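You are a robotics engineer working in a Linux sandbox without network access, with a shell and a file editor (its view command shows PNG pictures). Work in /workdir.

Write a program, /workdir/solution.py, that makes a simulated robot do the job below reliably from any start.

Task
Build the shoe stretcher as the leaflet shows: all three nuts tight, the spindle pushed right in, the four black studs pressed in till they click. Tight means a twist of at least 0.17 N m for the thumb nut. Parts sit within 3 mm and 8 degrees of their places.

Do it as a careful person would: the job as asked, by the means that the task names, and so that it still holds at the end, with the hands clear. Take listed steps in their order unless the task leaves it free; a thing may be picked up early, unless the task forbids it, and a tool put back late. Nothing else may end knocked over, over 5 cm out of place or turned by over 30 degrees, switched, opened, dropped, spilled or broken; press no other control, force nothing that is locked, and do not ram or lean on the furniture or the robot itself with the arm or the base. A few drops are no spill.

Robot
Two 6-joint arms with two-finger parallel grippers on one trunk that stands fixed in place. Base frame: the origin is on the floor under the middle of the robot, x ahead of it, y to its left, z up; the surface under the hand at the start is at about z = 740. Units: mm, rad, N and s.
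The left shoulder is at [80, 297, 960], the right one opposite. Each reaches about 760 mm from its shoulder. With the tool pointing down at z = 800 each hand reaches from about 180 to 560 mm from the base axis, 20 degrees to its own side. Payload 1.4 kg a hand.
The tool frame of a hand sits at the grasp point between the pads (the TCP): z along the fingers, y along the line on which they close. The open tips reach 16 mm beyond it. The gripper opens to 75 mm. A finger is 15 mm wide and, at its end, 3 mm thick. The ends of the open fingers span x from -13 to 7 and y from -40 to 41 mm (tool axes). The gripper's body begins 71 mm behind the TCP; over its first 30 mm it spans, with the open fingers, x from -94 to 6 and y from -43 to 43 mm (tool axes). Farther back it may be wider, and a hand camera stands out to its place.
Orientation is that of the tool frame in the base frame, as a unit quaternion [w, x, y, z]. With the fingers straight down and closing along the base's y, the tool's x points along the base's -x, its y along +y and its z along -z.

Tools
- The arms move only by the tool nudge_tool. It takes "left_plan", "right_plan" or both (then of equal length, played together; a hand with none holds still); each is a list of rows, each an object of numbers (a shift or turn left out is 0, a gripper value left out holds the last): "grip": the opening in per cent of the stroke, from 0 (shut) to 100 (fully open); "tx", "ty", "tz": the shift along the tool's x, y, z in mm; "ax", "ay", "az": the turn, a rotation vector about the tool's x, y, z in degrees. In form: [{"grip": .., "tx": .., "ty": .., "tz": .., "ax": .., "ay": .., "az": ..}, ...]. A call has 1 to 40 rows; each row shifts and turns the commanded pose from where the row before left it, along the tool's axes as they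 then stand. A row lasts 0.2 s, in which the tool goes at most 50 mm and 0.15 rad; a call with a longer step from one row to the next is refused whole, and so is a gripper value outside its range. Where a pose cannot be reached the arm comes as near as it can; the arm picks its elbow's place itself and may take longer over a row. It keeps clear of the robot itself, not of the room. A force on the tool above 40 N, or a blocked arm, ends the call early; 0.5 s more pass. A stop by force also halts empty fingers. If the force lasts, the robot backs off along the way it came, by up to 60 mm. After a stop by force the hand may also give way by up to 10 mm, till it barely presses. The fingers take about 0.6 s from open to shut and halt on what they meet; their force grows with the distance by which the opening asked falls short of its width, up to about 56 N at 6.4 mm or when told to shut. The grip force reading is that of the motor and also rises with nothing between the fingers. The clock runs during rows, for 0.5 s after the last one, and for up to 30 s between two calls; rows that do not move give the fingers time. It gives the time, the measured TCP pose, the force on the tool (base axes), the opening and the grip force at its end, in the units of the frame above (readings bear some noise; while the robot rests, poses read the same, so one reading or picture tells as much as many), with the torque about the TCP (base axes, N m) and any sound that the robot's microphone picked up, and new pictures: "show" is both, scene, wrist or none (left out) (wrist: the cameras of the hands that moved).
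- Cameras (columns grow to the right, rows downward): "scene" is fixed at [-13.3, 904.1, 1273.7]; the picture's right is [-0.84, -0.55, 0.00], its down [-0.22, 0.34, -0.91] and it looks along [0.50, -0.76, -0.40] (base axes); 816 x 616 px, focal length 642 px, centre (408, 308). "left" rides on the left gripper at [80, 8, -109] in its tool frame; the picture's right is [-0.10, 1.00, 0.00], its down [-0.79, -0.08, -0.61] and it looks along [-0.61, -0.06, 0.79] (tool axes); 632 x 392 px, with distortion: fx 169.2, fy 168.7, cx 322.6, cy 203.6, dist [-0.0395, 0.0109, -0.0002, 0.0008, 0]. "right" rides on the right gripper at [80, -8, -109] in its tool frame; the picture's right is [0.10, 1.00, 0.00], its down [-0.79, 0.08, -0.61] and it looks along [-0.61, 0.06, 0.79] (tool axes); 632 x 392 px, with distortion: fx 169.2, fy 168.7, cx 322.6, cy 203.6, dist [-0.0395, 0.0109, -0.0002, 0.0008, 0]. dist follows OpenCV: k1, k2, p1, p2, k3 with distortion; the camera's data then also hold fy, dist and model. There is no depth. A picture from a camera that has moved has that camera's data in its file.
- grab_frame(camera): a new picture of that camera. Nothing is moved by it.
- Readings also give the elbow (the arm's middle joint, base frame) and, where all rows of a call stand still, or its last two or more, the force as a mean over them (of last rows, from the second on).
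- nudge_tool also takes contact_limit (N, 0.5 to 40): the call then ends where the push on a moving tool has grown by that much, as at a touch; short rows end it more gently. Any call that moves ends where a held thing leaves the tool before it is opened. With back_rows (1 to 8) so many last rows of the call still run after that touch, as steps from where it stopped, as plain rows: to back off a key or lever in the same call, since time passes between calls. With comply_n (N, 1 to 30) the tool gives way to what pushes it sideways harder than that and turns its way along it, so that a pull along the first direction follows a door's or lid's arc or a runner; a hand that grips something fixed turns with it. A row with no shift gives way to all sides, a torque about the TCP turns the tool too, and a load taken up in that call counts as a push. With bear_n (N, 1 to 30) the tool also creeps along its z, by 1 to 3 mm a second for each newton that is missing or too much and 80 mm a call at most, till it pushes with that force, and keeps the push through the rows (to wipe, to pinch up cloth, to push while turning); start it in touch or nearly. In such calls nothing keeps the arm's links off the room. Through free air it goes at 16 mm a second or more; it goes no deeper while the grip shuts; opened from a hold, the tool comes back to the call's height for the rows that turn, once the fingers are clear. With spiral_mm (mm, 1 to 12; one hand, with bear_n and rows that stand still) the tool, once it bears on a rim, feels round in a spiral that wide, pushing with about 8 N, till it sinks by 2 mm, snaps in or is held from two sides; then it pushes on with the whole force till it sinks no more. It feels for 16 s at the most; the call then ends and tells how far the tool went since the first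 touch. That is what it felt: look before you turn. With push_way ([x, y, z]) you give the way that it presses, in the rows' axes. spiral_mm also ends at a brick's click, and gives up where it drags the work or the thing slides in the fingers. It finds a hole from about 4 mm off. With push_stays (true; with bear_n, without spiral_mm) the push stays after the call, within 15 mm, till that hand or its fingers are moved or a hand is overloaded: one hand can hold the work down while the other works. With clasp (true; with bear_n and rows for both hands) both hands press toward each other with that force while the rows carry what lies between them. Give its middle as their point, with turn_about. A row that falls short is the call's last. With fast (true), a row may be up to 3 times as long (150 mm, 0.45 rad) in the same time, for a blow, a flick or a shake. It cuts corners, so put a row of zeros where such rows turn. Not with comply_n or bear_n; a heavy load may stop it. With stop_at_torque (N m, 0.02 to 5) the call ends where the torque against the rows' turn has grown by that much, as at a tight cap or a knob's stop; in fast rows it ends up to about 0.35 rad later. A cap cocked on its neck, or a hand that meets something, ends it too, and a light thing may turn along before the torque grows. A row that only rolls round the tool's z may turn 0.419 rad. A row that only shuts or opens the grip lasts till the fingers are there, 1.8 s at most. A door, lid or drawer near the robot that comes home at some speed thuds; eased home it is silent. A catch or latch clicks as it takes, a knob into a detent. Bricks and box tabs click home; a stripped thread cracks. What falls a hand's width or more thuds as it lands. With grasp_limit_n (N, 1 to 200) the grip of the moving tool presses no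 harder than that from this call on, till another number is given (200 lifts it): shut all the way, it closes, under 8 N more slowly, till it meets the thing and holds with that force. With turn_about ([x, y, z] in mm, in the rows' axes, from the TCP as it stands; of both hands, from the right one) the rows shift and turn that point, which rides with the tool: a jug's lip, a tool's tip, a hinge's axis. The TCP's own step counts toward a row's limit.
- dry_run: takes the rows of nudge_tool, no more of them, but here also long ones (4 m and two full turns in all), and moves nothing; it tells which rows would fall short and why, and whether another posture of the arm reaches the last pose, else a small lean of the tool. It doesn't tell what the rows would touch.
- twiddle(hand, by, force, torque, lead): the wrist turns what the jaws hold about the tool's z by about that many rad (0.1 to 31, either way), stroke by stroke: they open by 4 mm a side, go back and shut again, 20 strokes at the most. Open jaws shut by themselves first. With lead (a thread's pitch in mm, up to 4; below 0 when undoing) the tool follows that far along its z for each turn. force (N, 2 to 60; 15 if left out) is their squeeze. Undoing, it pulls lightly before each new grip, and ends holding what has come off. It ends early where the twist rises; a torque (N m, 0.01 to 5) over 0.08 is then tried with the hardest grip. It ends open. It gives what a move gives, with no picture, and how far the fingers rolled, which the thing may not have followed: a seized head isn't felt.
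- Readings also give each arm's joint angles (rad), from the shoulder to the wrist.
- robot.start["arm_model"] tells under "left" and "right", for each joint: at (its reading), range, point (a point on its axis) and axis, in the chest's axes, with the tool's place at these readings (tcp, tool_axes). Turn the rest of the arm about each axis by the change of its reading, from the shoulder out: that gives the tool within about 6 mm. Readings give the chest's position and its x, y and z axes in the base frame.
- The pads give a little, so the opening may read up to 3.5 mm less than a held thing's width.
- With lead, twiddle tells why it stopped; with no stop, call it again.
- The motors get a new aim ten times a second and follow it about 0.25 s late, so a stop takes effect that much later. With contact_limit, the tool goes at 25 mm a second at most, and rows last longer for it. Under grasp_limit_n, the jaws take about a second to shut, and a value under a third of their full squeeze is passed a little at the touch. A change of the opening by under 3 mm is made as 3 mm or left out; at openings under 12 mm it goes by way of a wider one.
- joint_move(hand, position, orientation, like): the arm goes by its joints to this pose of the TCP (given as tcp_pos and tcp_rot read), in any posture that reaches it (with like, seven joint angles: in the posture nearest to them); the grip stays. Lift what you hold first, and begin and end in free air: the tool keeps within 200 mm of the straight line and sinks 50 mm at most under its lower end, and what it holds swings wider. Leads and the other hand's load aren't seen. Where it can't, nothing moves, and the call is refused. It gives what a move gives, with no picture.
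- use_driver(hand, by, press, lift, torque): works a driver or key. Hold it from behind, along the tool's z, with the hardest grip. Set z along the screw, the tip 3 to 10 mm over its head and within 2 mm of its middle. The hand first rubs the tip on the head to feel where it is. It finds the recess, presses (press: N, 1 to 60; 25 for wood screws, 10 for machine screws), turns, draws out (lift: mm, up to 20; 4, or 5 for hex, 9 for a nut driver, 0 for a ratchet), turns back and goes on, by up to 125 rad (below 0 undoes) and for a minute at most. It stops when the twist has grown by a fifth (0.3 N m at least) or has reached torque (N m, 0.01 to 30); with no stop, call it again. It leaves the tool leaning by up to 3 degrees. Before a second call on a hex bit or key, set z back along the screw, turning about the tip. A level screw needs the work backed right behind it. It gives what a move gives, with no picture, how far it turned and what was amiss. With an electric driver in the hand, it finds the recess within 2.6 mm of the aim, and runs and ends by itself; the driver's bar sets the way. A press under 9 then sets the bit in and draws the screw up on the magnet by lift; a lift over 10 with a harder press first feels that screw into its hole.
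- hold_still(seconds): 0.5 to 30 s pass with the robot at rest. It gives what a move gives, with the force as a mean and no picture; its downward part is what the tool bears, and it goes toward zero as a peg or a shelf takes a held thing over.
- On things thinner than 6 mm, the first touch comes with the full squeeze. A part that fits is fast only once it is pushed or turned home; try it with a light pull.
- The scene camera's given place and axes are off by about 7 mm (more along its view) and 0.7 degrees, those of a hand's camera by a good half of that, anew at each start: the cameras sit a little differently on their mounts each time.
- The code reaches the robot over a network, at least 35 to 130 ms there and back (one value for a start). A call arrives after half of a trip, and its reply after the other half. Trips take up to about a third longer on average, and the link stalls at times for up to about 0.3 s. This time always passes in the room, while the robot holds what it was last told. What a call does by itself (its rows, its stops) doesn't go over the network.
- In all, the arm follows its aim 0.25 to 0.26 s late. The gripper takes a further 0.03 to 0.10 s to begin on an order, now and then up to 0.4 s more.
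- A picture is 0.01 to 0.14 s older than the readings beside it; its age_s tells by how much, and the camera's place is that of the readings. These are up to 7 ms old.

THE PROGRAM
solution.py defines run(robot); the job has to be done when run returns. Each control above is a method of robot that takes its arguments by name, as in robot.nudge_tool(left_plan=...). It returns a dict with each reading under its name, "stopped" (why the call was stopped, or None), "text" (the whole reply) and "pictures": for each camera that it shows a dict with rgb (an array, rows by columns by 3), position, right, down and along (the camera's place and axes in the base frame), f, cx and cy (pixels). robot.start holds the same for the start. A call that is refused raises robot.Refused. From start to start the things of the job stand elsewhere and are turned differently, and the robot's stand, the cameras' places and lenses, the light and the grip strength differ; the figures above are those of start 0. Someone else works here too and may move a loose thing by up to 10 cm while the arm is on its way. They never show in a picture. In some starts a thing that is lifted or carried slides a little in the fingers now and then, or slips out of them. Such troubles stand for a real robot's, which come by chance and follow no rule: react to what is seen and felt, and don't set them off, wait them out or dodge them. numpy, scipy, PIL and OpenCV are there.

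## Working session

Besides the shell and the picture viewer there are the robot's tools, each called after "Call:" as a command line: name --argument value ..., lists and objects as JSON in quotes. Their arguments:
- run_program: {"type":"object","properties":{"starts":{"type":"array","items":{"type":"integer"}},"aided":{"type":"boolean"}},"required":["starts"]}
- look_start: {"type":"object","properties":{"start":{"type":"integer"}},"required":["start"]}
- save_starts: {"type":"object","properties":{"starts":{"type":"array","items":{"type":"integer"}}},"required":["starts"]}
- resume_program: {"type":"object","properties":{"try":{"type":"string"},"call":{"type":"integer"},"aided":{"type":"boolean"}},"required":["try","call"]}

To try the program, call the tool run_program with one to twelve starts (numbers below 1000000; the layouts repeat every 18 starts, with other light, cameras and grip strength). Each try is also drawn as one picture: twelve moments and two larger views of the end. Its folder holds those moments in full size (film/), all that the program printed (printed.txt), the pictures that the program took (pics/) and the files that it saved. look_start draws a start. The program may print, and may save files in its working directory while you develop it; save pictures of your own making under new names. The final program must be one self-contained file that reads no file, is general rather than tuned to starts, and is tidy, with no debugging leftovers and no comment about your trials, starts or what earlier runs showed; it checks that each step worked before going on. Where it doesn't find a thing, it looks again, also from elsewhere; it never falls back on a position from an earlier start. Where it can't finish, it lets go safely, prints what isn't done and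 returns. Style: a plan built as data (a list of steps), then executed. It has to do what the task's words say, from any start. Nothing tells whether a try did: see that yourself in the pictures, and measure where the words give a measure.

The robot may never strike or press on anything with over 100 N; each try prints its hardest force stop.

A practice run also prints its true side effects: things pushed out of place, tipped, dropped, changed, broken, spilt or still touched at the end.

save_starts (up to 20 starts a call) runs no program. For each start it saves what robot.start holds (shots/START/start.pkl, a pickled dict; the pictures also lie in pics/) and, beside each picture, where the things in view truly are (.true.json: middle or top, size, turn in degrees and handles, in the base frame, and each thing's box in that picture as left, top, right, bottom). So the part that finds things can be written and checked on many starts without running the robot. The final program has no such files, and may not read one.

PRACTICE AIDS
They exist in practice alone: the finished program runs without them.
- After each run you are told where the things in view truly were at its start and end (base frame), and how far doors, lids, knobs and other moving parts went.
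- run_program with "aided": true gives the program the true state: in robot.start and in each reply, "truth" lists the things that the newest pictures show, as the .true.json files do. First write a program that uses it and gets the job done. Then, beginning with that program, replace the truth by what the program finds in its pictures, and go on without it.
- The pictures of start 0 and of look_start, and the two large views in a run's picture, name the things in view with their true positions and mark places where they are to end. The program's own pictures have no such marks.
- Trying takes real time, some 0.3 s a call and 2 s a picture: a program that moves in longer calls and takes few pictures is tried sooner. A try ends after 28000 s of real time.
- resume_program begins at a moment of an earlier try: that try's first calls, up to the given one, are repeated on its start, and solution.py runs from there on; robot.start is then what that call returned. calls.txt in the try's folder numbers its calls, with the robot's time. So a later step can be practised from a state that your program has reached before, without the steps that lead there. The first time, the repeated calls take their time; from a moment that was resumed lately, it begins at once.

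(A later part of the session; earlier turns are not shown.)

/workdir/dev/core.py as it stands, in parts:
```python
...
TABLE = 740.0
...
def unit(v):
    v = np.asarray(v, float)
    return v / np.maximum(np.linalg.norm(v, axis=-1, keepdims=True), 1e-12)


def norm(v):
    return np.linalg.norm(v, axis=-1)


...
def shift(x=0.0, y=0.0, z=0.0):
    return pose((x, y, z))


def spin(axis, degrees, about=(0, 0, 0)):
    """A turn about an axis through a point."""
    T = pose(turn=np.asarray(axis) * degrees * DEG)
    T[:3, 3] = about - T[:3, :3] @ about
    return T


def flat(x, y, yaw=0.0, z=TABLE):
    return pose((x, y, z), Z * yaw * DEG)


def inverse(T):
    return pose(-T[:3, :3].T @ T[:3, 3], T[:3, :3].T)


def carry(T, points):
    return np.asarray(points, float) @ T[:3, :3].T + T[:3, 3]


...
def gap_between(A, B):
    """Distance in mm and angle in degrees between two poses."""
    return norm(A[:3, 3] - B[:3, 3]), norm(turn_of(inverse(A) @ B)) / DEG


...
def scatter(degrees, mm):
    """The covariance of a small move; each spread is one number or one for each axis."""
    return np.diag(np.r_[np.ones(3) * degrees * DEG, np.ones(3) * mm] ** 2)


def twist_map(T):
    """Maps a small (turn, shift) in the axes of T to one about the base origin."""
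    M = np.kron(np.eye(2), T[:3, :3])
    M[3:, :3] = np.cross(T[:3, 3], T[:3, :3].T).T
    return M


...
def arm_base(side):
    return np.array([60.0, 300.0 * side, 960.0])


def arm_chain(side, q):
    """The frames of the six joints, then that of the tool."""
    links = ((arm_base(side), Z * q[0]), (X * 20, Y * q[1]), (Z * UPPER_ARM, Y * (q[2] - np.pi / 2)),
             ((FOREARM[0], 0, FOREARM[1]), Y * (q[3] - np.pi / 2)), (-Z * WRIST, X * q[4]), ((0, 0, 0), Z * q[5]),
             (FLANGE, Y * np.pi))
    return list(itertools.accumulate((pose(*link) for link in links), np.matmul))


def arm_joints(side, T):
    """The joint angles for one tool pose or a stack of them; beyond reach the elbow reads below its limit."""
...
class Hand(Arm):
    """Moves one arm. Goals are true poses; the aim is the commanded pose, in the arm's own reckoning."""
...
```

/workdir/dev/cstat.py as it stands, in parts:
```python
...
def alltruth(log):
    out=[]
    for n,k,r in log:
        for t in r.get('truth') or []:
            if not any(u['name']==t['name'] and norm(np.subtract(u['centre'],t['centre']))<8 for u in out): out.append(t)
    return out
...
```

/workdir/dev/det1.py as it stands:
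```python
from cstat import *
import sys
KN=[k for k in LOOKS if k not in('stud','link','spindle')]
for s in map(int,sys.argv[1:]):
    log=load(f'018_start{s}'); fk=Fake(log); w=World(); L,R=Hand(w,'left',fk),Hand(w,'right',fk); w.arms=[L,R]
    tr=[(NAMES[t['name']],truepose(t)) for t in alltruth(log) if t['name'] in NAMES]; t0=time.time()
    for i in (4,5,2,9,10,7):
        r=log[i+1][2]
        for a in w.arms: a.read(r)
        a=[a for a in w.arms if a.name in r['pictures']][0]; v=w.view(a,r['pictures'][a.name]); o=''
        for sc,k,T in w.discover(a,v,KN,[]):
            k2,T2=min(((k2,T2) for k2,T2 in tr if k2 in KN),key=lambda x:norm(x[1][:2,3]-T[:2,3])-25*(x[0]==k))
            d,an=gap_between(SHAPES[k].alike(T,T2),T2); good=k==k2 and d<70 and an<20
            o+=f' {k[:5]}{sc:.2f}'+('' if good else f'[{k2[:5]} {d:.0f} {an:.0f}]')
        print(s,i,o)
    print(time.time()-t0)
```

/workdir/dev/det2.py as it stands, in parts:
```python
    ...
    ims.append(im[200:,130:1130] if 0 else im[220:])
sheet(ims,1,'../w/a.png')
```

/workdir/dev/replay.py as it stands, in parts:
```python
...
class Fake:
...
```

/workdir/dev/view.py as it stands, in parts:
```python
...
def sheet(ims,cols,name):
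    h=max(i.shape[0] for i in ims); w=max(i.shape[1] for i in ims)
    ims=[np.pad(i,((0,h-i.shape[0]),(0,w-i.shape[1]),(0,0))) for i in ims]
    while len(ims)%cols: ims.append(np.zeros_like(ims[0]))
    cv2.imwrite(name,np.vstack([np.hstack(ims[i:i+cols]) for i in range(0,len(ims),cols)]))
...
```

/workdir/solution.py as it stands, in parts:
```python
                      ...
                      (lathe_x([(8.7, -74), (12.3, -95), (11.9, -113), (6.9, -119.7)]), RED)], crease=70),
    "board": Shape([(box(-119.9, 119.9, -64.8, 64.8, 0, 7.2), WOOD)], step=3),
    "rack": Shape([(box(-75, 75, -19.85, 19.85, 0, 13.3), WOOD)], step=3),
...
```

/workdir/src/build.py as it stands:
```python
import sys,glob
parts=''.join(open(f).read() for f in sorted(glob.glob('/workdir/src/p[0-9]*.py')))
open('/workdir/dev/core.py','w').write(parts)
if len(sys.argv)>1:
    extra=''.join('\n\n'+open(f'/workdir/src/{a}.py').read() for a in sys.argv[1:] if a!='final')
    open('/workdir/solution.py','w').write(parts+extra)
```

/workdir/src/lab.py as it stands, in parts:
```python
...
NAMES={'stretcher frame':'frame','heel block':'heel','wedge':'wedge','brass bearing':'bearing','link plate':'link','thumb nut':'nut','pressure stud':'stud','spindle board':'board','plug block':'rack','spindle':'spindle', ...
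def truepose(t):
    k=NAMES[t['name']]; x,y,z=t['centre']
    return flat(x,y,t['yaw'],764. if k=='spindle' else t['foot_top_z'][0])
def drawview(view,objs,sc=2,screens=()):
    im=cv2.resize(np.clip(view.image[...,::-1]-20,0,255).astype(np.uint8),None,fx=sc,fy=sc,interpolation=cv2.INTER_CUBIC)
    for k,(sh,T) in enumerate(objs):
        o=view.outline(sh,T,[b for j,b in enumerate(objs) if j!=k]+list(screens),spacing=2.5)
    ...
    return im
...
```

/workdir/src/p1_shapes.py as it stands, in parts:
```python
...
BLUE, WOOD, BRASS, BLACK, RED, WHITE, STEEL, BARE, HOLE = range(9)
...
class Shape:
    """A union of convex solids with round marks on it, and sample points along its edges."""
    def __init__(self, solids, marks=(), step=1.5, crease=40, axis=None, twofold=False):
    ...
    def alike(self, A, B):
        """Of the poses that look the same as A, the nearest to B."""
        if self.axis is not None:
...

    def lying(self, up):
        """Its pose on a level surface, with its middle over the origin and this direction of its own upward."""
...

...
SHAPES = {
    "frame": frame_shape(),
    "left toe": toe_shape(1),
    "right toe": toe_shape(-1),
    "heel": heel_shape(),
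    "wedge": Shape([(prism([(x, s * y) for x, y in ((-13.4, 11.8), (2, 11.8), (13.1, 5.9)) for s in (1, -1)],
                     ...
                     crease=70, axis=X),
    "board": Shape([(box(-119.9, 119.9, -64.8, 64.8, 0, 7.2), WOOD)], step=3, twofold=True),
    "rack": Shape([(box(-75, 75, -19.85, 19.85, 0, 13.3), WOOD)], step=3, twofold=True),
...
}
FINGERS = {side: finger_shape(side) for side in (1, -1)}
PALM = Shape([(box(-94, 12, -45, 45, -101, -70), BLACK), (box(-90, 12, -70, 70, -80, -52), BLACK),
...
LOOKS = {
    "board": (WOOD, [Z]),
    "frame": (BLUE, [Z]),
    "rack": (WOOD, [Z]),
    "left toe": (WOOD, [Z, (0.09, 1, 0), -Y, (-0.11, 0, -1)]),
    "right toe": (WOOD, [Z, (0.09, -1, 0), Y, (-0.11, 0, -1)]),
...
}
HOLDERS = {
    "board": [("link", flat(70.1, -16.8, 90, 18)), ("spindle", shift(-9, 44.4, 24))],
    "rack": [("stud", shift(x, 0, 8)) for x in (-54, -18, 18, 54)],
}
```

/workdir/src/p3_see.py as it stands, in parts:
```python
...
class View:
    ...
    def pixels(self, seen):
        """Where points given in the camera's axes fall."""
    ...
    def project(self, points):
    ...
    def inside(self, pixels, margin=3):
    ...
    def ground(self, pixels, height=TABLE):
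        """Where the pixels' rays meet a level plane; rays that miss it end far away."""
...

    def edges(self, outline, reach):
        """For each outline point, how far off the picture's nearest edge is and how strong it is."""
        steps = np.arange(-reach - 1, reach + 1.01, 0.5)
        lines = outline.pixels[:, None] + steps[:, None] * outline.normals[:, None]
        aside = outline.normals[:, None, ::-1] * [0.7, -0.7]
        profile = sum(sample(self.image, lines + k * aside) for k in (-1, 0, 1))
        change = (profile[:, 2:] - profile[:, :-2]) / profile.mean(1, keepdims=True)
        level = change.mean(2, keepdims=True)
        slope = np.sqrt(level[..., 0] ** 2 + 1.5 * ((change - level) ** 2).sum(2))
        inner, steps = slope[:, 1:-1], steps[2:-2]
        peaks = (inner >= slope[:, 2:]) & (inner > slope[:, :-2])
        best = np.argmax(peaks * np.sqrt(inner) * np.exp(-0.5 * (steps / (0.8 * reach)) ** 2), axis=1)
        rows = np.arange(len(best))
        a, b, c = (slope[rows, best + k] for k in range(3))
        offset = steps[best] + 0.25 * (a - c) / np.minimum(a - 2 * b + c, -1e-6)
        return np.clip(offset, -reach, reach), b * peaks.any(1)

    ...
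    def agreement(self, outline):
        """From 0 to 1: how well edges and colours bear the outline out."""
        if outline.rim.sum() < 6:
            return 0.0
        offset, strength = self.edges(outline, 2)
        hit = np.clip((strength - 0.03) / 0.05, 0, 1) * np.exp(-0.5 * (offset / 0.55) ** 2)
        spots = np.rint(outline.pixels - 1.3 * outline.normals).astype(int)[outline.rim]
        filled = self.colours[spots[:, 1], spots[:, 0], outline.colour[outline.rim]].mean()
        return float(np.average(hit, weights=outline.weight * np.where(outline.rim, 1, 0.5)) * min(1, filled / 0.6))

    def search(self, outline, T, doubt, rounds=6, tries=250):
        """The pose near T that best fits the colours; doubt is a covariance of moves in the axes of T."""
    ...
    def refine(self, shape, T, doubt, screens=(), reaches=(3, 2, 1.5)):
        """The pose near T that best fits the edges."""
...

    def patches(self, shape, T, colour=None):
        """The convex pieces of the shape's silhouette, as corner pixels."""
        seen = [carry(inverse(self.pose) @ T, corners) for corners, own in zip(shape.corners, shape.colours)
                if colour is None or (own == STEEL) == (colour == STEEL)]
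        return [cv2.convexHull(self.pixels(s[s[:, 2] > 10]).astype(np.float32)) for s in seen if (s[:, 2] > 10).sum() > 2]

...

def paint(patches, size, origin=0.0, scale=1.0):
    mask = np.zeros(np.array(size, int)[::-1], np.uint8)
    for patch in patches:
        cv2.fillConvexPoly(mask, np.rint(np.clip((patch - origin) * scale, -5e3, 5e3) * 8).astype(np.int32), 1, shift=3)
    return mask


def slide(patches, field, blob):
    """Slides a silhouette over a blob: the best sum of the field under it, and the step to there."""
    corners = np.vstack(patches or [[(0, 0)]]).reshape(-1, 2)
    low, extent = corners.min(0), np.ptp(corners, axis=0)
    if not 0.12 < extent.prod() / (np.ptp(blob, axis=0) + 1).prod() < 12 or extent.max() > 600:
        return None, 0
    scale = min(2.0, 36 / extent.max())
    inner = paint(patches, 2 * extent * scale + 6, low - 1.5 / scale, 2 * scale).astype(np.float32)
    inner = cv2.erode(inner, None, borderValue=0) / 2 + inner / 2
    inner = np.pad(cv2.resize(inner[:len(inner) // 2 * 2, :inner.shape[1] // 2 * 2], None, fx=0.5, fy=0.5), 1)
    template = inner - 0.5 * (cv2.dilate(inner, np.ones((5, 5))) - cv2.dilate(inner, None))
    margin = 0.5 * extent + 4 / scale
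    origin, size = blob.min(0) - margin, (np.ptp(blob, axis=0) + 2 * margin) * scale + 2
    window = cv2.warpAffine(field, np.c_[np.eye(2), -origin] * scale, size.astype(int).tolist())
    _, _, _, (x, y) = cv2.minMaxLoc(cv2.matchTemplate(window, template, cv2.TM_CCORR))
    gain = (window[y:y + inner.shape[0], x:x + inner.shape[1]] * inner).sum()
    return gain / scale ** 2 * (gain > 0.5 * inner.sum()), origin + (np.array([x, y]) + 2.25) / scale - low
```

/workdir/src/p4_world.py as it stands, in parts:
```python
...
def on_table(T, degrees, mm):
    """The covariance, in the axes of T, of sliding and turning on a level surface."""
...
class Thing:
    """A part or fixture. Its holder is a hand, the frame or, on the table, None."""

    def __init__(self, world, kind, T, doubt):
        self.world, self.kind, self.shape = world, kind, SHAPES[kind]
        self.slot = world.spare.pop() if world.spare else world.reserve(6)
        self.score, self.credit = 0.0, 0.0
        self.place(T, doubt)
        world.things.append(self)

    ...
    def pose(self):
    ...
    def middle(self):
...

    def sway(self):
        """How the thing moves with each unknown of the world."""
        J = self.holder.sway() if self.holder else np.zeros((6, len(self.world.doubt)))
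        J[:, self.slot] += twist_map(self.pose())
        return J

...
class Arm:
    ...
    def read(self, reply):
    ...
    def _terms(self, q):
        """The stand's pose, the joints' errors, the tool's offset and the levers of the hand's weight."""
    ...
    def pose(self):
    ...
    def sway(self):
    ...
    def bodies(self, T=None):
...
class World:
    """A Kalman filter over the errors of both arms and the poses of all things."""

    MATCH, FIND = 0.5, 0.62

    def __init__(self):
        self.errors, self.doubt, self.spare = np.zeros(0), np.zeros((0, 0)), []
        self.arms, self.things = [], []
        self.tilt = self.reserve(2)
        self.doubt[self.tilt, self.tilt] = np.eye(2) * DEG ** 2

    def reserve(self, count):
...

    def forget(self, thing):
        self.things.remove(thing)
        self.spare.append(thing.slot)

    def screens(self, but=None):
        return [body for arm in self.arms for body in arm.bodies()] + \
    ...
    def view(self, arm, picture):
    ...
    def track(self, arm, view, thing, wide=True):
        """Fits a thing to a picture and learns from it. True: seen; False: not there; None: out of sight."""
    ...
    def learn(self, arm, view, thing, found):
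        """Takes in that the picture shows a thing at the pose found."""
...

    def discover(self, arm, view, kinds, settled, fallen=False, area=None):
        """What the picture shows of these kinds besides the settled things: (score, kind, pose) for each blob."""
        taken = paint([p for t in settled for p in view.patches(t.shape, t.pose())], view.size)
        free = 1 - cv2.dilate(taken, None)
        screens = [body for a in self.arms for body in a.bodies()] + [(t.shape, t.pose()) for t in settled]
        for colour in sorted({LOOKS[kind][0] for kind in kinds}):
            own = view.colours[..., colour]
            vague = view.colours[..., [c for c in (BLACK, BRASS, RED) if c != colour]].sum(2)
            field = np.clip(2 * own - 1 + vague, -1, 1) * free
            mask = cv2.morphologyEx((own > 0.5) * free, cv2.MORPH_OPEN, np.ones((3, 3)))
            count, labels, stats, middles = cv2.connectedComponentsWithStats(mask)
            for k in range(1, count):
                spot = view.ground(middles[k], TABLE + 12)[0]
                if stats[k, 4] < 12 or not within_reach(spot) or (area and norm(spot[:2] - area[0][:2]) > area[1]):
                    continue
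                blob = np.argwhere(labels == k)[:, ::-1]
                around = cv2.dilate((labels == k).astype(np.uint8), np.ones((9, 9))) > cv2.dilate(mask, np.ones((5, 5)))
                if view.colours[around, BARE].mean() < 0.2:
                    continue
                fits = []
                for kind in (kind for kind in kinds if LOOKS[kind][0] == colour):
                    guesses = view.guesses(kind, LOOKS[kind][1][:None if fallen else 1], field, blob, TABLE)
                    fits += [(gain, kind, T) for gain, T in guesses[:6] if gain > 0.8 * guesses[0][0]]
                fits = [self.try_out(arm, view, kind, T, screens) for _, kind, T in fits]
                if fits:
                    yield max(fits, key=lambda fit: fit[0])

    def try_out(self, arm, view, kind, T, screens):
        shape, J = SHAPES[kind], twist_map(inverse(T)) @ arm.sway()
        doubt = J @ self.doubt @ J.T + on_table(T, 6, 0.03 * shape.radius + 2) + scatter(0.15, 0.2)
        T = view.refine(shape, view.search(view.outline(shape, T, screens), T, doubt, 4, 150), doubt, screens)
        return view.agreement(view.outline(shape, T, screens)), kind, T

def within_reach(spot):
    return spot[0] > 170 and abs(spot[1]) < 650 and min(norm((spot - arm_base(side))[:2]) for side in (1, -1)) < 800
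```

View /workdir/w/a.png

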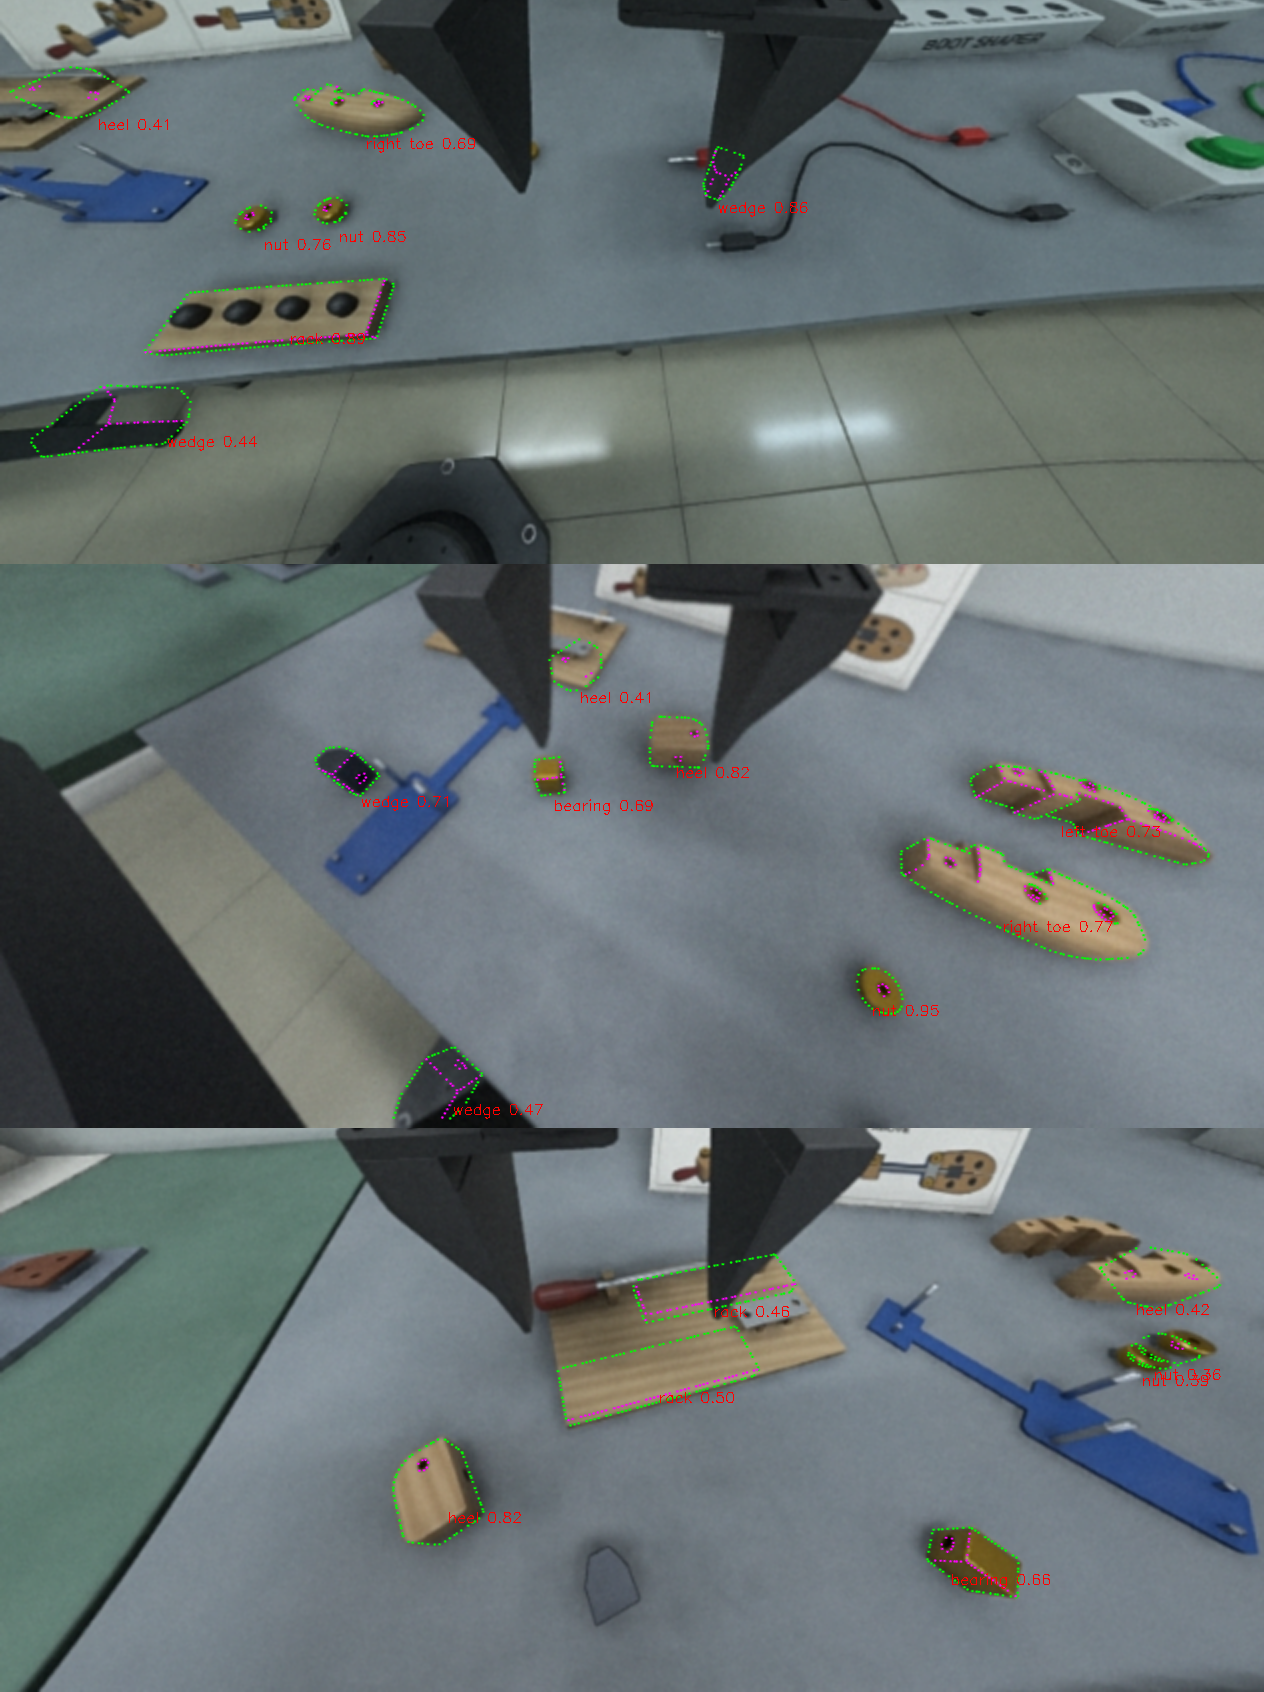

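```bash
cd /workdir/src; python - <<'E'
s=open('p1_shapes.py').read()
s=s.replace('''FINGERS = {side''','''@@FINGERS = {side''',1) if 0 else s
s=s.replace('''0, 7.2), WOOD)], step=3, twofold=True),''','''0, 7.2), WOOD)], step=3),''')
s=s.rstrip('\n')+'''
LADEN = {kind: Shape([(carry(T, corners), colour) for own, T in [(kind, np.eye(4)), *load]
                      for corners, colour in zip(SHAPES[own].corners, SHAPES[own].colours)], step=2, crease=70,
                     twofold=SHAPES[kind].twofold) for kind, load in HOLDERS.items()}
'''
s=s.replace('flat(70.1, -16.8, 90, 18)','flat(70.1, -16.8, 90, 18)')
open('p1_shapes.py','w').write(s)
s=open('p3_see.py').read()
a=s.index('    def patches('); b=s.index('def paint(')
s=s[:a]+'''    def patches(self, shape, T, leave_out=None):
        """The convex pieces of the shape's silhouette, as corner pixels."""
        seen = [carry(inverse(self.pose) @ T, corners) for corners, colour in zip(shape.corners, shape.colours)
                if colour != leave_out]
        seen = [points[points[:, 2] > 10] for points in seen]
        return [cv2.convexHull(self.pixels(points).astype(np.float32)) for points in seen if len(points) > 2]

    def cover(self, shape, T, colour, field, blob):
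        """Slides a lying shape to where it covers most of a blob: gain in pixels, share filled, pose."""
        patches = self.patches(shape, T, None if colour == STEEL else STEEL)
        gain, share, step = slide(patches, field, blob)
        start, end = self.ground([blob.mean(0) - step / 2, blob.mean(0) + step / 2], carry(T, shape.middle)[2])
        return gain, share, shift(*end - start) @ T

    def guesses(self, shape, up, colour, field, blob, height):
        """Poses on a level surface in which the shape's silhouette fits a blob, each with its gain."""
        own = [corners.mean(0) for corners, c in zip(shape.corners, shape.colours) if c == colour]
        rest = shape.lying(up)
        centre = carry(rest, own[-1] if colour == BLUE else own[0])
        spot = self.ground(blob.mean(0), height + centre[2])[0]
        upright = abs(unit(up) @ (Z if shape.axis is None else shape.axis)) > 0.99
        span = 360 if not upright else 1 if shape.axis is not None else 180 if shape.twofold else 360
        ring = [self.cover(shape, flat(*spot[:2], yaw, height) @ shift(*-centre[:2]) @ rest, colour, field, blob)
                for yaw in range(0, span, 12)]
        for k, (gain, share, T) in enumerate(ring):
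            if share > 0.25 and gain >= max(ring[k - 1][0], ring[(k + 1) % len(ring)][0]):
                turned = [spin(Z, yaw, carry(T, shape.middle)) @ T for yaw in (-5, 0, 5)]
                gain, share, T = max((self.cover(shape, T, colour, field, blob) for T in turned), key=lambda c: c[0])
                if share > 0.45:
                    yield gain, T


'''+s[b:]
s=s.replace("        return None, 0\n","        return 0, 0, np.zeros(2)\n")
s=s.replace("return gain / scale ** 2 * (gain > 0.5 * inner.sum()), origin","return gain / scale ** 2, gain / max(inner.sum(), 1), origin")
s=s.replace("the best sum of the field under it, and the step to there.","the best sum and mean of the field under it, and the step to there.")
s=s.replace("min(1, filled / 0.6))","min(1, filled / 0.5))")
open('p3_see.py','w').write(s)
s=open('p4_world.py').read()
a=s.index('    def discover('); b=s.index('def within_reach')
s=s[:a]+'''    def discover(self, arm, view, kinds, settled, fallen=False, area=None):
        """What the picture shows of these kinds besides the settled things, as (score, kind, pose)."""
        screens = [body for a in self.arms for body in a.bodies()] + [(t.shape, t.pose()) for t in settled]
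        for colour in sorted({LOOKS[kind][0] for kind in kinds}):
            akin = {WOOD: (BRASS, 0.9), BRASS: (WOOD, 0.75)}.get(colour, (colour, 0))
            field = view.colours[..., colour] + akin[1] * view.colours[..., akin[0]]
            field = 2 * field - 1 + sum(view.colours[..., c] for c in (BLACK, RED) if c != colour)
            for _ in range(2):
                free = 1 - cv2.dilate(paint([p for body in screens for p in view.patches(*body)], view.size), None)
                before = len(screens)
                for blob in view.blobs(colour, free, area):
                    fits = [self.try_out(arm, view, kind, T, screens) for kind in kinds if LOOKS[kind][0] == colour
                            for T in view.best_guesses(kind, fallen, field * free, blob)]
                    score, kind, T = max(fits, key=lambda fit: fit[0], default=(0, 0, 0))
                    if score > self.FIND and view.sees_past(screens[before:], carry(T, SHAPES[kind].middle)):
                        screens.append((LADEN.get(kind, SHAPES[kind]), T))
                        yield score, kind, T
                if len(screens) == before:
                    break

    def try_out(self, arm, view, kind, T, screens):
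        shape, J = LADEN.get(kind, SHAPES[kind]), twist_map(inverse(T)) @ arm.sway()
        doubt = J @ self.doubt @ J.T + on_table(T, 5, 0.03 * shape.radius + 2) + scatter(0.15, 0.2)
        T = view.refine(shape, view.search(view.outline(shape, T, screens), T, doubt, 4, 150), doubt, screens)
        outline = view.outline(shape, T, screens)
        shown = outline.rim.sum() / max(view.outline(shape, T).rim.sum(), 1)
        shown *= view.inside(view.project(carry(T, shape.probes))).mean()
        return view.agreement(outline) * min(1, shown + 0.3), kind, T


'''
s=s.rstrip('\n')+'\n'
open('p4_world.py','w').write(s)
s=open('p3_see.py').read()
s=s.replace('''def paint(''','''@@
    def best_guesses(self, kind, fallen, field, blob):
        colour, ups = LOOKS[kind]
        found = sorted((guess for up in ups[:None if fallen else 1]
                        for guess in self.guesses(LADEN.get(kind, SHAPES[kind]), up, colour, field, blob, TABLE)),
                       key=lambda guess: -guess[0])
        return [T for gain, T in found[:12 if fallen else 5] if gain > 0.8 * found[0][0]]

    def blobs(self, colour, free, area):
        """The pixels of each patch of a colour that borders on bare table, largest first."""
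        mask = cv2.morphologyEx((self.colours[..., colour] > 0.5) * free, cv2.MORPH_OPEN, np.ones((3, 3)))
        _, labels, stats, middles = cv2.connectedComponentsWithStats(mask)
        outside = cv2.dilate(mask, np.ones((5, 5))) == 0
        for k in 1 + np.argsort(-stats[1:, cv2.CC_STAT_AREA]):
            spot = self.ground(middles[k], TABLE + 12)[0]
            if stats[k, cv2.CC_STAT_AREA] >= 12 and within_reach(spot) and (not area or norm(spot - area[0]) < area[1]):
                around = outside & (cv2.dilate((labels == k).astype(np.uint8), np.ones((11, 11))) > 0)
                if self.colours[around, BARE].sum() > 0.2 * around.sum():
                    yield np.argwhere(labels == k)[:, ::-1]


def within_reach(spot):
    return spot[0] > 170 and abs(spot[1]) < 650 and min(norm((spot - arm_base(side))[:2]) for side in (1, -1)) < 800


def paint(''').replace('\n\n@@','')
open('p3_see.py','w').write(s)
s=open('p4_world.py').read()
s=s.replace("if score > self.FIND and view.sees_past(screens[before:], carry(T, SHAPES[kind].middle)):","if score > self.FIND and all(norm(S[:3, 3] - T[:3, 3]) > 18 for _, S in screens):")
s=s.replace("MATCH, FIND = 0.5, 0.62","MATCH, FIND = 0.5, 0.55")
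open('p4_world.py','w').write(s)
E
python build.py; cd ../dev; export OMP_NUM_THREADS=1 OPENBLAS_NUM_THREADS=1; python det1.py 0 1 2 7 > /tmp/o1 & cd /workdir/dev; python det1.py 3 5 8 11; wait; cat /tmp/o1
```

```text
3 4  right0.61 left 0.62 nut0.73 beari0.85
3 5  beari0.82
3 2  heel0.77 right0.65 left 0.62 nut0.85 wedge0.87
3 9  frame0.73 right0.77 heel0.82 left 0.81 nut0.84 nut0.95 nut0.89 wedge0.87
3 10  board0.70 nut0.95 beari0.80 wedge0.58
3 7  rack0.78 heel0.79 right0.87 nut0.93 nut0.97 nut0.70
10.014021396636963
5 4  frame0.59 board0.74 rack0.71 right0.57 left 0.64 nut0.86 nut0.64 beari0.81 nut0.63 wedge0.85
5 5  board0.65 beari0.73 wedge0.70
5 2  heel0.91 right0.73 left 0.72 nut0.81 nut0.71
5 9  left 0.55 heel0.77 nut0.90 nut0.68
5 10  nut0.84 wedge0.74[wedge 83 111]
5 7  frame0.56 board0.66 rack0.85 heel0.67 right0.80 nut0.84 nut0.89 wedge0.66[wedge 76 162]
9.640153169631958
8 4  frame0.74 board0.75 rack0.92 heel0.89 right0.87 left 0.56 beari0.67 nut0.80 nut0.75 nut0.77 wedge0.92
8 5  frame0.82 board0.71 wedge0.89
8 2  rack0.89 heel0.94 right0.89 beari0.80 nut0.82 nut0.76 wedge0.81
8 9  frame0.78 rack0.91 right0.86 heel0.92 nut0.75 nut0.77
8 10  frame0.71 rack0.97 right0.86 heel0.89 left 0.81 nut0.73 beari0.83 nut0.88 wedge0.73
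8 7  rack0.79 heel0.64 nut0.93 nut0.72 nut0.59
8.769927978515625
11 4  rack0.74 right0.59 heel0.78 left 0.71 beari0.94 nut0.82 nut0.75
11 5  board0.74 heel0.91 beari0.82 wedge0.77
11 2  rack0.83 right0.75 heel0.63[board 103 88] beari0.75 nut0.58
11 9  frame0.76 rack0.84 right0.75 left 0.70 nut0.78 nut0.96 nut0.93 wedge0.62[wedge 37 135]
11 10  right0.78 heel0.64 left 0.81 nut0.94 beari0.85 wedge0.80
11 7  rack0.92 heel0.88 beari0.72 nut0.87 nut0.97 nut0.92
9.11975884437561
0 4  frame0.79 rack0.92 right0.90 left 0.71 nut0.80 nut0.80 nut0.76
0 5  board0.66 heel0.90 beari0.67[beari 28 62]
0 2  frame0.77 rack0.92 right0.74 heel0.93 nut0.85 nut0.79 nut0.73 wedge0.89
0 9  frame0.62 rack0.95 nut0.87 nut0.98 nut0.93 wedge0.86
0 10  frame0.77 right0.80 board0.62 left 0.83 nut0.93 nut0.94 nut0.92 wedge0.71
0 7  rack0.95 right0.72 nut0.77 nut0.81
9.406991720199585
1 4  right0.82 heel0.84 left 0.70 beari0.69 nut0.70 nut0.70
1 5 
1 2  frame0.58 board0.65 right0.80 left 0.59 heel0.84 beari0.95 nut0.74
1 9  frame0.70 right0.74 left 0.72 heel0.83 nut0.95 beari0.86 wedge0.72
1 10  board0.72 heel0.87 beari0.64
1 7  rack0.86 right0.79 left 0.60 nut0.82 nut0.83 nut0.69
8.547283172607422
2 4  right0.82 left 0.68
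2 5 
2 2  frame0.78 board0.70 right0.83 heel0.83 left 0.66 beari0.86
2 9  right0.67 board0.65 heel0.94 left 0.83 beari0.88 nut0.97 nut0.98 wedge0.90
2 10 
2 7  frame0.79 rack0.88 right0.82 left 0.75 nut0.88 nut0.93 nut0.92
10.422243118286133
7 4  frame0.58 board0.72 heel0.59[left  64 81] heel0.59[left  95 118] nut0.70 nut0.67 nut0.76
7 5  beari0.80
7 2  board0.64 heel0.55[left  94 100] heel0.59 nut0.72 nut0.67[right 36 0] wedge0.77
7 9  frame0.81 right0.74 left 0.81 nut0.73 nut0.97 nut0.80 wedge0.86
7 10  board0.71 right0.66 left 0.79 heel0.91 nut0.83 wedge0.67[wedge 29 170]
7 7  frame0.74 rack0.94 heel0.93 nut0.94 beari0.76 nut0.81
10.149909257888794
```

```bash
cd /workdir/src; cat > /tmp/e.py <<'E'
s=open('p4_world.py').read()
s=s.replace('''    def __init__(self, world, kind, T, doubt):
        self.world, self.kind, self.shape = world, kind, SHAPES[kind]''','''    def __init__(self, world, kind, T, doubt, holder=None):
        self.world, self.kind, self.shape = world, kind, SHAPES[kind]''')
s=s.replace('''        self.score, self.credit = 0.0, 0.0
        self.place(T, doubt)''','''        self.score, self.credit, self.nearest = 0.0, 0.0, np.inf
        self.place(T, doubt, holder)''')
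s=s.replace('''    def forget(self, thing):
        self.things.remove(thing)
''','''    def forget(self, thing):
        for load in [t for t in self.things if t.holder is thing]:
            self.forget(load)
        self.things.remove(thing)
''')
s=s.replace('''    def discover(''','''    def observe(self, arm, view, kinds, fallen=False, area=None):
        """Follows the known things in a picture, corrects those of these kinds that were mistaken, adds new ones."""
        def distance(T):
            return norm(T[:3, 3] - view.pose[:3, 3])

        def rate(thing, score):
            thing.credit = 0.7 * thing.credit + (score - 0.42) * min(1.5, 300 / distance(thing.pose()))
            if score > self.FIND:
                thing.nearest = min(thing.nearest, distance(thing.pose()))

        for thing in sorted(self.things, key=lambda t: distance(t.pose()) / t.shape.radius / (0.3 if t.holder else 1)):
            thing.score = 0.0
            if thing.kind in LOOKS and distance(thing.pose()) < 600 and not isinstance(thing.holder, Arm):
                seen = self.track(arm, view, thing, wide=False)
                if seen or (seen is False and view.share_shown(thing.shape, thing.pose(), self.screens(thing)) > 0.8):
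                    rate(thing, thing.score)
        open_to_doubt = [t for t in self.things if t.kind in kinds and not t.holder and (
            t.score < self.MATCH or (t.kind not in HOLDERS and distance(t.pose()) < 1.1 * t.nearest))]
        settled = [t for t in self.things if t not in open_to_doubt and t.holder not in open_to_doubt]
        for score, kind, guess, found in list(self.discover(arm, view, kinds, settled, fallen, area)):
            shape = SHAPES[kind]
            rivals = [t for t in open_to_doubt if t in self.things and (
                norm(t.middle() - carry(found, shape.middle)) < 22 or t.kind == kind and COUNTS[kind] == 1)]
            same = [t for t in rivals if t.kind == kind and t.score > self.MATCH
                    and gap_between(shape.alike(found, t.pose()), t.pose())[1] < 15]
            if same or any(score < t.score + 0.04 or (distance(found) > 1.3 * t.nearest and t.credit > score - 0.42)
                           for t in rivals):
                continue
            for rival in rivals:
                self.forget(rival)
            thing = Thing(self, kind, guess, on_table(guess, 30, 50) + scatter(4, 1) * (guess[2, 2] < 0.99))
            for load, place in HOLDERS.get(kind, ()):
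                Thing(self, load, guess @ place, scatter(0.5, 0.6), thing)
            self.learn(arm, view, thing, found)
            rate(thing, score)
        for kind in kinds:
            ranked = sorted((t for t in self.things if t.kind == kind), key=lambda t: (not t.holder, -t.credit))
            for k, thing in enumerate(ranked):
                if not thing.holder and (k >= COUNTS[kind] or thing.credit < -0.15):
                    self.forget(thing)

    def discover(''')
s=s.replace('"""What the picture shows of these kinds besides the settled things, as (score, kind, pose)."""','"""What the picture shows of these kinds besides the settled things: score, kind, first guess and fit."""')
s=s.replace('''score, kind, T = max(fits, key=lambda fit: fit[0], default=(0, 0, 0))''','''score, kind, guess, T = max(fits, key=lambda fit: fit[0], default=(0, 0, 0, 0))''')
s=s.replace("yield score, kind, T\n","yield score, kind, guess, T\n")
a=s.index('    def try_out')
s=s[:a]+'''    def try_out(self, arm, view, kind, guess, screens):
        shape, J = LADEN.get(kind, SHAPES[kind]), twist_map(inverse(guess)) @ arm.sway()
        doubt = J @ self.doubt @ J.T + on_table(guess, 5, 0.03 * shape.radius + 2)
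        doubt += scatter(0.15, 0.2) if guess[2, 2] > 0.99 else scatter(4, 0.5)
        T = view.refine(shape, view.search(view.outline(shape, guess, screens), guess, doubt, 4, 150), doubt, screens)
        score = view.agreement(view.outline(shape, T, screens))
        return score * min(1, view.share_shown(shape, T, screens) + 0.3), kind, guess, T
'''
# pose for an arbitrary reading
s=s.replace('''    def sway(self):
        self.pose()''','''    def pose_for(self, reading):
        """Where the tool truly is when the arm reads so."""
        q = arm_joints(self.side, reading)
        stand, offsets, tool, _ = self._terms(q)
        return stand @ arm_chain(self.side, q + offsets)[6] @ tool

    def sway(self):
        self.pose()''')
open('p4_world.py','w').write(s)
s=open('p3_see.py').read()
s=s.replace('''    def edges(self, outline, reach):''','''    def share_shown(self, shape, T, screens):
        share = self.outline(shape, T, screens).rim.sum() / max(self.outline(shape, T).rim.sum(), 1)
        return share * self.inside(self.project(carry(T, shape.probes))).mean()

    def edges(self, outline, reach):''')
open('p3_see.py','w').write(s)
s=open('p1_shapes.py').read()
s=s.replace('HOLDERS = {','COUNTS = {**dict.fromkeys(LOOKS, 1), "nut": 3, "stud": 4}\nHOLDERS = {')
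s=s.replace('flat(70.1, -16.8, 90, 18)','flat(70.1, -16.8, 90, 18)')
open('p1_shapes.py','w').write(s)
E
python /tmp/e.py; python build.py; cd ../dev; cat > det3.py <<'E'
from cstat import *
import sys
KN=[k for k in LOOKS if k not in('stud','link','spindle')]
def survey(s,order=(4,5,2,9,10,7),verbose=False):
    log=load(f'018_start{s}'); fk=Fake(log); w=World(); L,R=Hand(w,'left',fk),Hand(w,'right',fk); w.arms=[L,R]; views=[]
    for i in order:
        r=log[i+1][2]
        for a in w.arms: a.read(r)
        a=[a for a in w.arms if a.name in r['pictures']][0]; v=w.view(a,r['pictures'][a.name]); w.observe(a,v,KN); views.append((a,a.reading,v))
        if verbose: print('  ',i,' '.join(f'{t.kind[:5]}{t.score:.2f}/{t.credit:.2f}' for t in w.things if not t.holder))
    return w,views,log
if __name__=='__main__':
  for s in map(int,sys.argv[1:]):
    t0=time.time(); w,views,log=survey(s,verbose=len(sys.argv)==2); o=''
    tr=[(NAMES[t['name']],truepose(t)) for t in alltruth(log) if t['name'] in NAMES]
    for k,T in tr:
        c=[t for t in w.things if t.kind==k]
        if not c: o+=f' !{k}'; continue
        t=min(c,key=lambda t:norm(t.pose()[:3,3]-T[:3,3])); d,an=gap_between(t.shape.alike(t.pose(),T),T)
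        o+=f' {k[:3]}{d:.0f}/{an:.0f}'
    print(s,f'{time.time()-t0:.0f}s',o)
E
export OMP_NUM_THREADS=1 OPENBLAS_NUM_THREADS=1; python det3.py 0 1 2 3 4 5 > /tmp/o1 2>&1 & cd /workdir/dev; python det3.py 6 7 8 9 10 11; wait; cat /tmp/o1
```

```text
6 8s  fra7/1 lef9/1 rig8/0 bea7/3 wed4/0 hee5/0 lin4/0 spi4/0 stu8/0 stu8/0 stu8/0 stu9/0 nut7/0 nut7/0 nut10/0 rac8/1 boa4/0
7 16s  fra8/0 lef8/1 rig8/0 bea11/10 wed11/1 hee7/1 lin10/2 spi8/1 stu7/0 stu6/0 stu6/0 stu6/0 nut7/0 nut7/0 nut6/0 rac6/0 boa9/1
8 12s  fra2/0 lef2/0 rig1/0 bea2/2 wed2/0 hee2/0 lin2/0 spi3/0 stu1/0 stu1/0 stu1/0 stu1/0 nut2/0 nut1/0 nut1/0 boa2/0 rac1/0
9 15s  !frame lef12/1 rig12/1 bea9/3 wed7/1 hee10/1 lin14/1 spi15/1 stu7/0 stu7/0 stu8/0 stu9/0 nut9/0 nut11/0 nut11/0 boa15/1 rac8/1
10 11s  fra6/0 !left toe !right toe bea6/1 wed6/0 hee633/168 lin7/0 spi7/0 stu5/0 stu5/0 stu5/0 stu5/0 nut6/0 nut5/0 nut7/0 rac5/0 boa7/0
11 16s  fra8/0 lef9/1 rig10/0 bea7/1 wed3/2 hee7/0 lin4/0 spi5/1 stu9/0 stu9/0 stu9/0 stu10/0 nut9/0 nut9/0 nut11/0 rac10/1 boa4/1
0 8s  fra6/0 lef7/0 rig6/1 bea5/11 wed435/166 hee5/0 lin7/0 spi6/0 stu6/0 stu6/0 stu5/0 stu6/0 nut6/0 nut6/0 nut6/0 boa6/0 rac5/0
1 8s  fra9/0 lef11/0 rig11/0 bea11/1 wed10/1 hee11/0 lin10/0 spi10/1 stu11/0 stu10/0 stu11/0 stu11/0 nut11/0 nut10/0 nut12/0 rac11/1 boa10/0
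2 14s  fra3/1 lef4/1 rig4/1 bea2/0 wed4/1 hee5/1 lin4/0 spi4/1 stu2/0 stu2/0 stu2/0 stu3/0 nut3/0 nut4/0 nut3/0 rac2/1 boa4/0
3 15s  fra9/1 lef9/0 rig10/0 bea11/4 wed10/1 hee10/0 lin10/0 spi10/0 stu10/0 stu10/0 stu10/0 stu10/0 nut10/0 nut10/0 nut10/0 rac10/0 boa10/0
4 17s  fra5/0 lef3/1 rig4/0 bea4/1 wed2/1 hee5/1 lin2/1 spi2/1 stu6/0 stu6/0 stu5/0 stu6/0 nut5/0 nut5/0 nut6/0 rac6/0 boa3/1
5 13s  fra6/0 lef5/0 rig6/0 bea4/3 wed2/3 hee6/0 lin6/0 spi5/0 stu7/0 stu7/0 stu7/0 stu7/0 nut7/0 nut6/0 nut7/0 boa6/0 rac7/0
```

```bash
cd /workdir/dev; export OMP_NUM_THREADS=1 OPENBLAS_NUM_THREADS=1; python det3.py 10 > /tmp/o1 & cd /workdir/dev;  python det3.py 0; wait; cat /tmp/o1; cat > det4.py <<'E'
from det3 import *
from view import sheet
ims=[]
for arg in sys.argv[1:]:
    s,i=map(int,arg.split(':')); order=(4,5,2,9,10,7); order=order[:order.index(i)+1]
    w,views,log=survey(s,order); v=views[-1][2]
    ims.append(drawview(v,[(t.shape,t.pose()) for t in w.things])[::-1,::-1][250:])
sheet(ims,1,'../w/a.png')
E
python det4.py 10:10 9:9 0:7
```

```text
   4 frame0.00/0.41 rack0.00/0.40 right0.00/0.35 left 0.00/0.18 nut0.00/0.34 nut0.00/0.30 nut0.00/0.19
   5 frame0.88/0.67 rack0.00/0.40 right0.00/0.35 left 0.00/0.18 nut0.00/0.34 nut0.00/0.30 nut0.00/0.19 board0.00/0.26 heel0.00/0.47 beari0.00/0.24
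   2 frame0.79/0.79 rack0.91/0.59 right0.84/0.49 left 0.00/0.18 nut0.85/0.54 nut0.84/0.47 board0.93/0.52 heel0.96/0.76 beari0.00/0.24 nut0.00/0.15 wedge0.00/0.47
   9 frame0.81/0.85 rack0.98/1.02 right0.82/0.66 left 0.94/0.47 nut0.87/0.83 nut0.95/0.84 board0.00/0.52 heel0.93/0.79 beari0.00/0.24 nut0.87/0.43 wedge0.97/0.66
   10 frame0.78/0.88 rack0.00/1.02 right0.81/0.83 left 0.83/0.64 nut0.92/1.15 nut0.92/1.18 board0.00/0.52 heel0.00/0.79 nut0.92/0.77 wedge0.92/0.74 beari0.00/0.12
   7 frame0.00/0.88 rack0.93/1.12 right0.83/0.83 left 0.00/0.64 nut0.78/1.04 nut0.85/1.14 board0.00/0.52 heel0.00/0.79 nut0.00/0.77 beari0.00/0.12 wedge0.00/0.10
0 13s  fra6/0 lef7/0 rig6/1 bea5/11 wed435/166 hee5/0 lin7/0 spi6/0 stu6/0 stu6/0 stu5/0 stu6/0 nut6/0 nut6/0 nut6/0 boa6/0 rac5/0
   4 frame0.00/0.31 nut0.00/0.29 nut0.00/0.15 nut0.00/0.12
   5 frame0.84/0.52 nut0.00/0.29 nut0.00/0.15 nut0.00/0.12 board0.00/0.27
   2 frame0.75/0.62 nut0.83/0.46 board0.95/0.60 rack0.00/0.23 heel0.00/0.43 beari0.00/0.56 nut0.00/0.14 nut0.00/0.14 wedge0.00/0.42
   9 frame0.63/0.59 nut0.90/0.81 board0.72/0.58 rack0.92/0.63 heel0.93/0.58 beari0.91/0.75 nut0.91/0.48 nut0.82/0.34 wedge0.80/0.65
   10 frame0.70/0.65 nut0.98/1.25 board0.91/0.67 rack0.00/0.63 heel0.94/0.68 beari0.12/0.75 nut0.00/0.48 nut0.72/0.46 wedge0.97/0.96
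   7 frame0.75/0.62 nut0.85/1.19 board0.00/0.67 rack0.85/0.85 beari0.00/0.75 nut0.91/0.80 nut0.80/0.63 wedge0.00/0.96 heel0.00/0.17
10 12s  fra6/0 !left toe !right toe bea6/1 wed6/0 hee633/168 lin7/0 spi7/0 stu5/0 stu5/0 stu5/0 stu5/0 nut6/0 nut5/0 nut7/0 rac5/0 boa7/0
```

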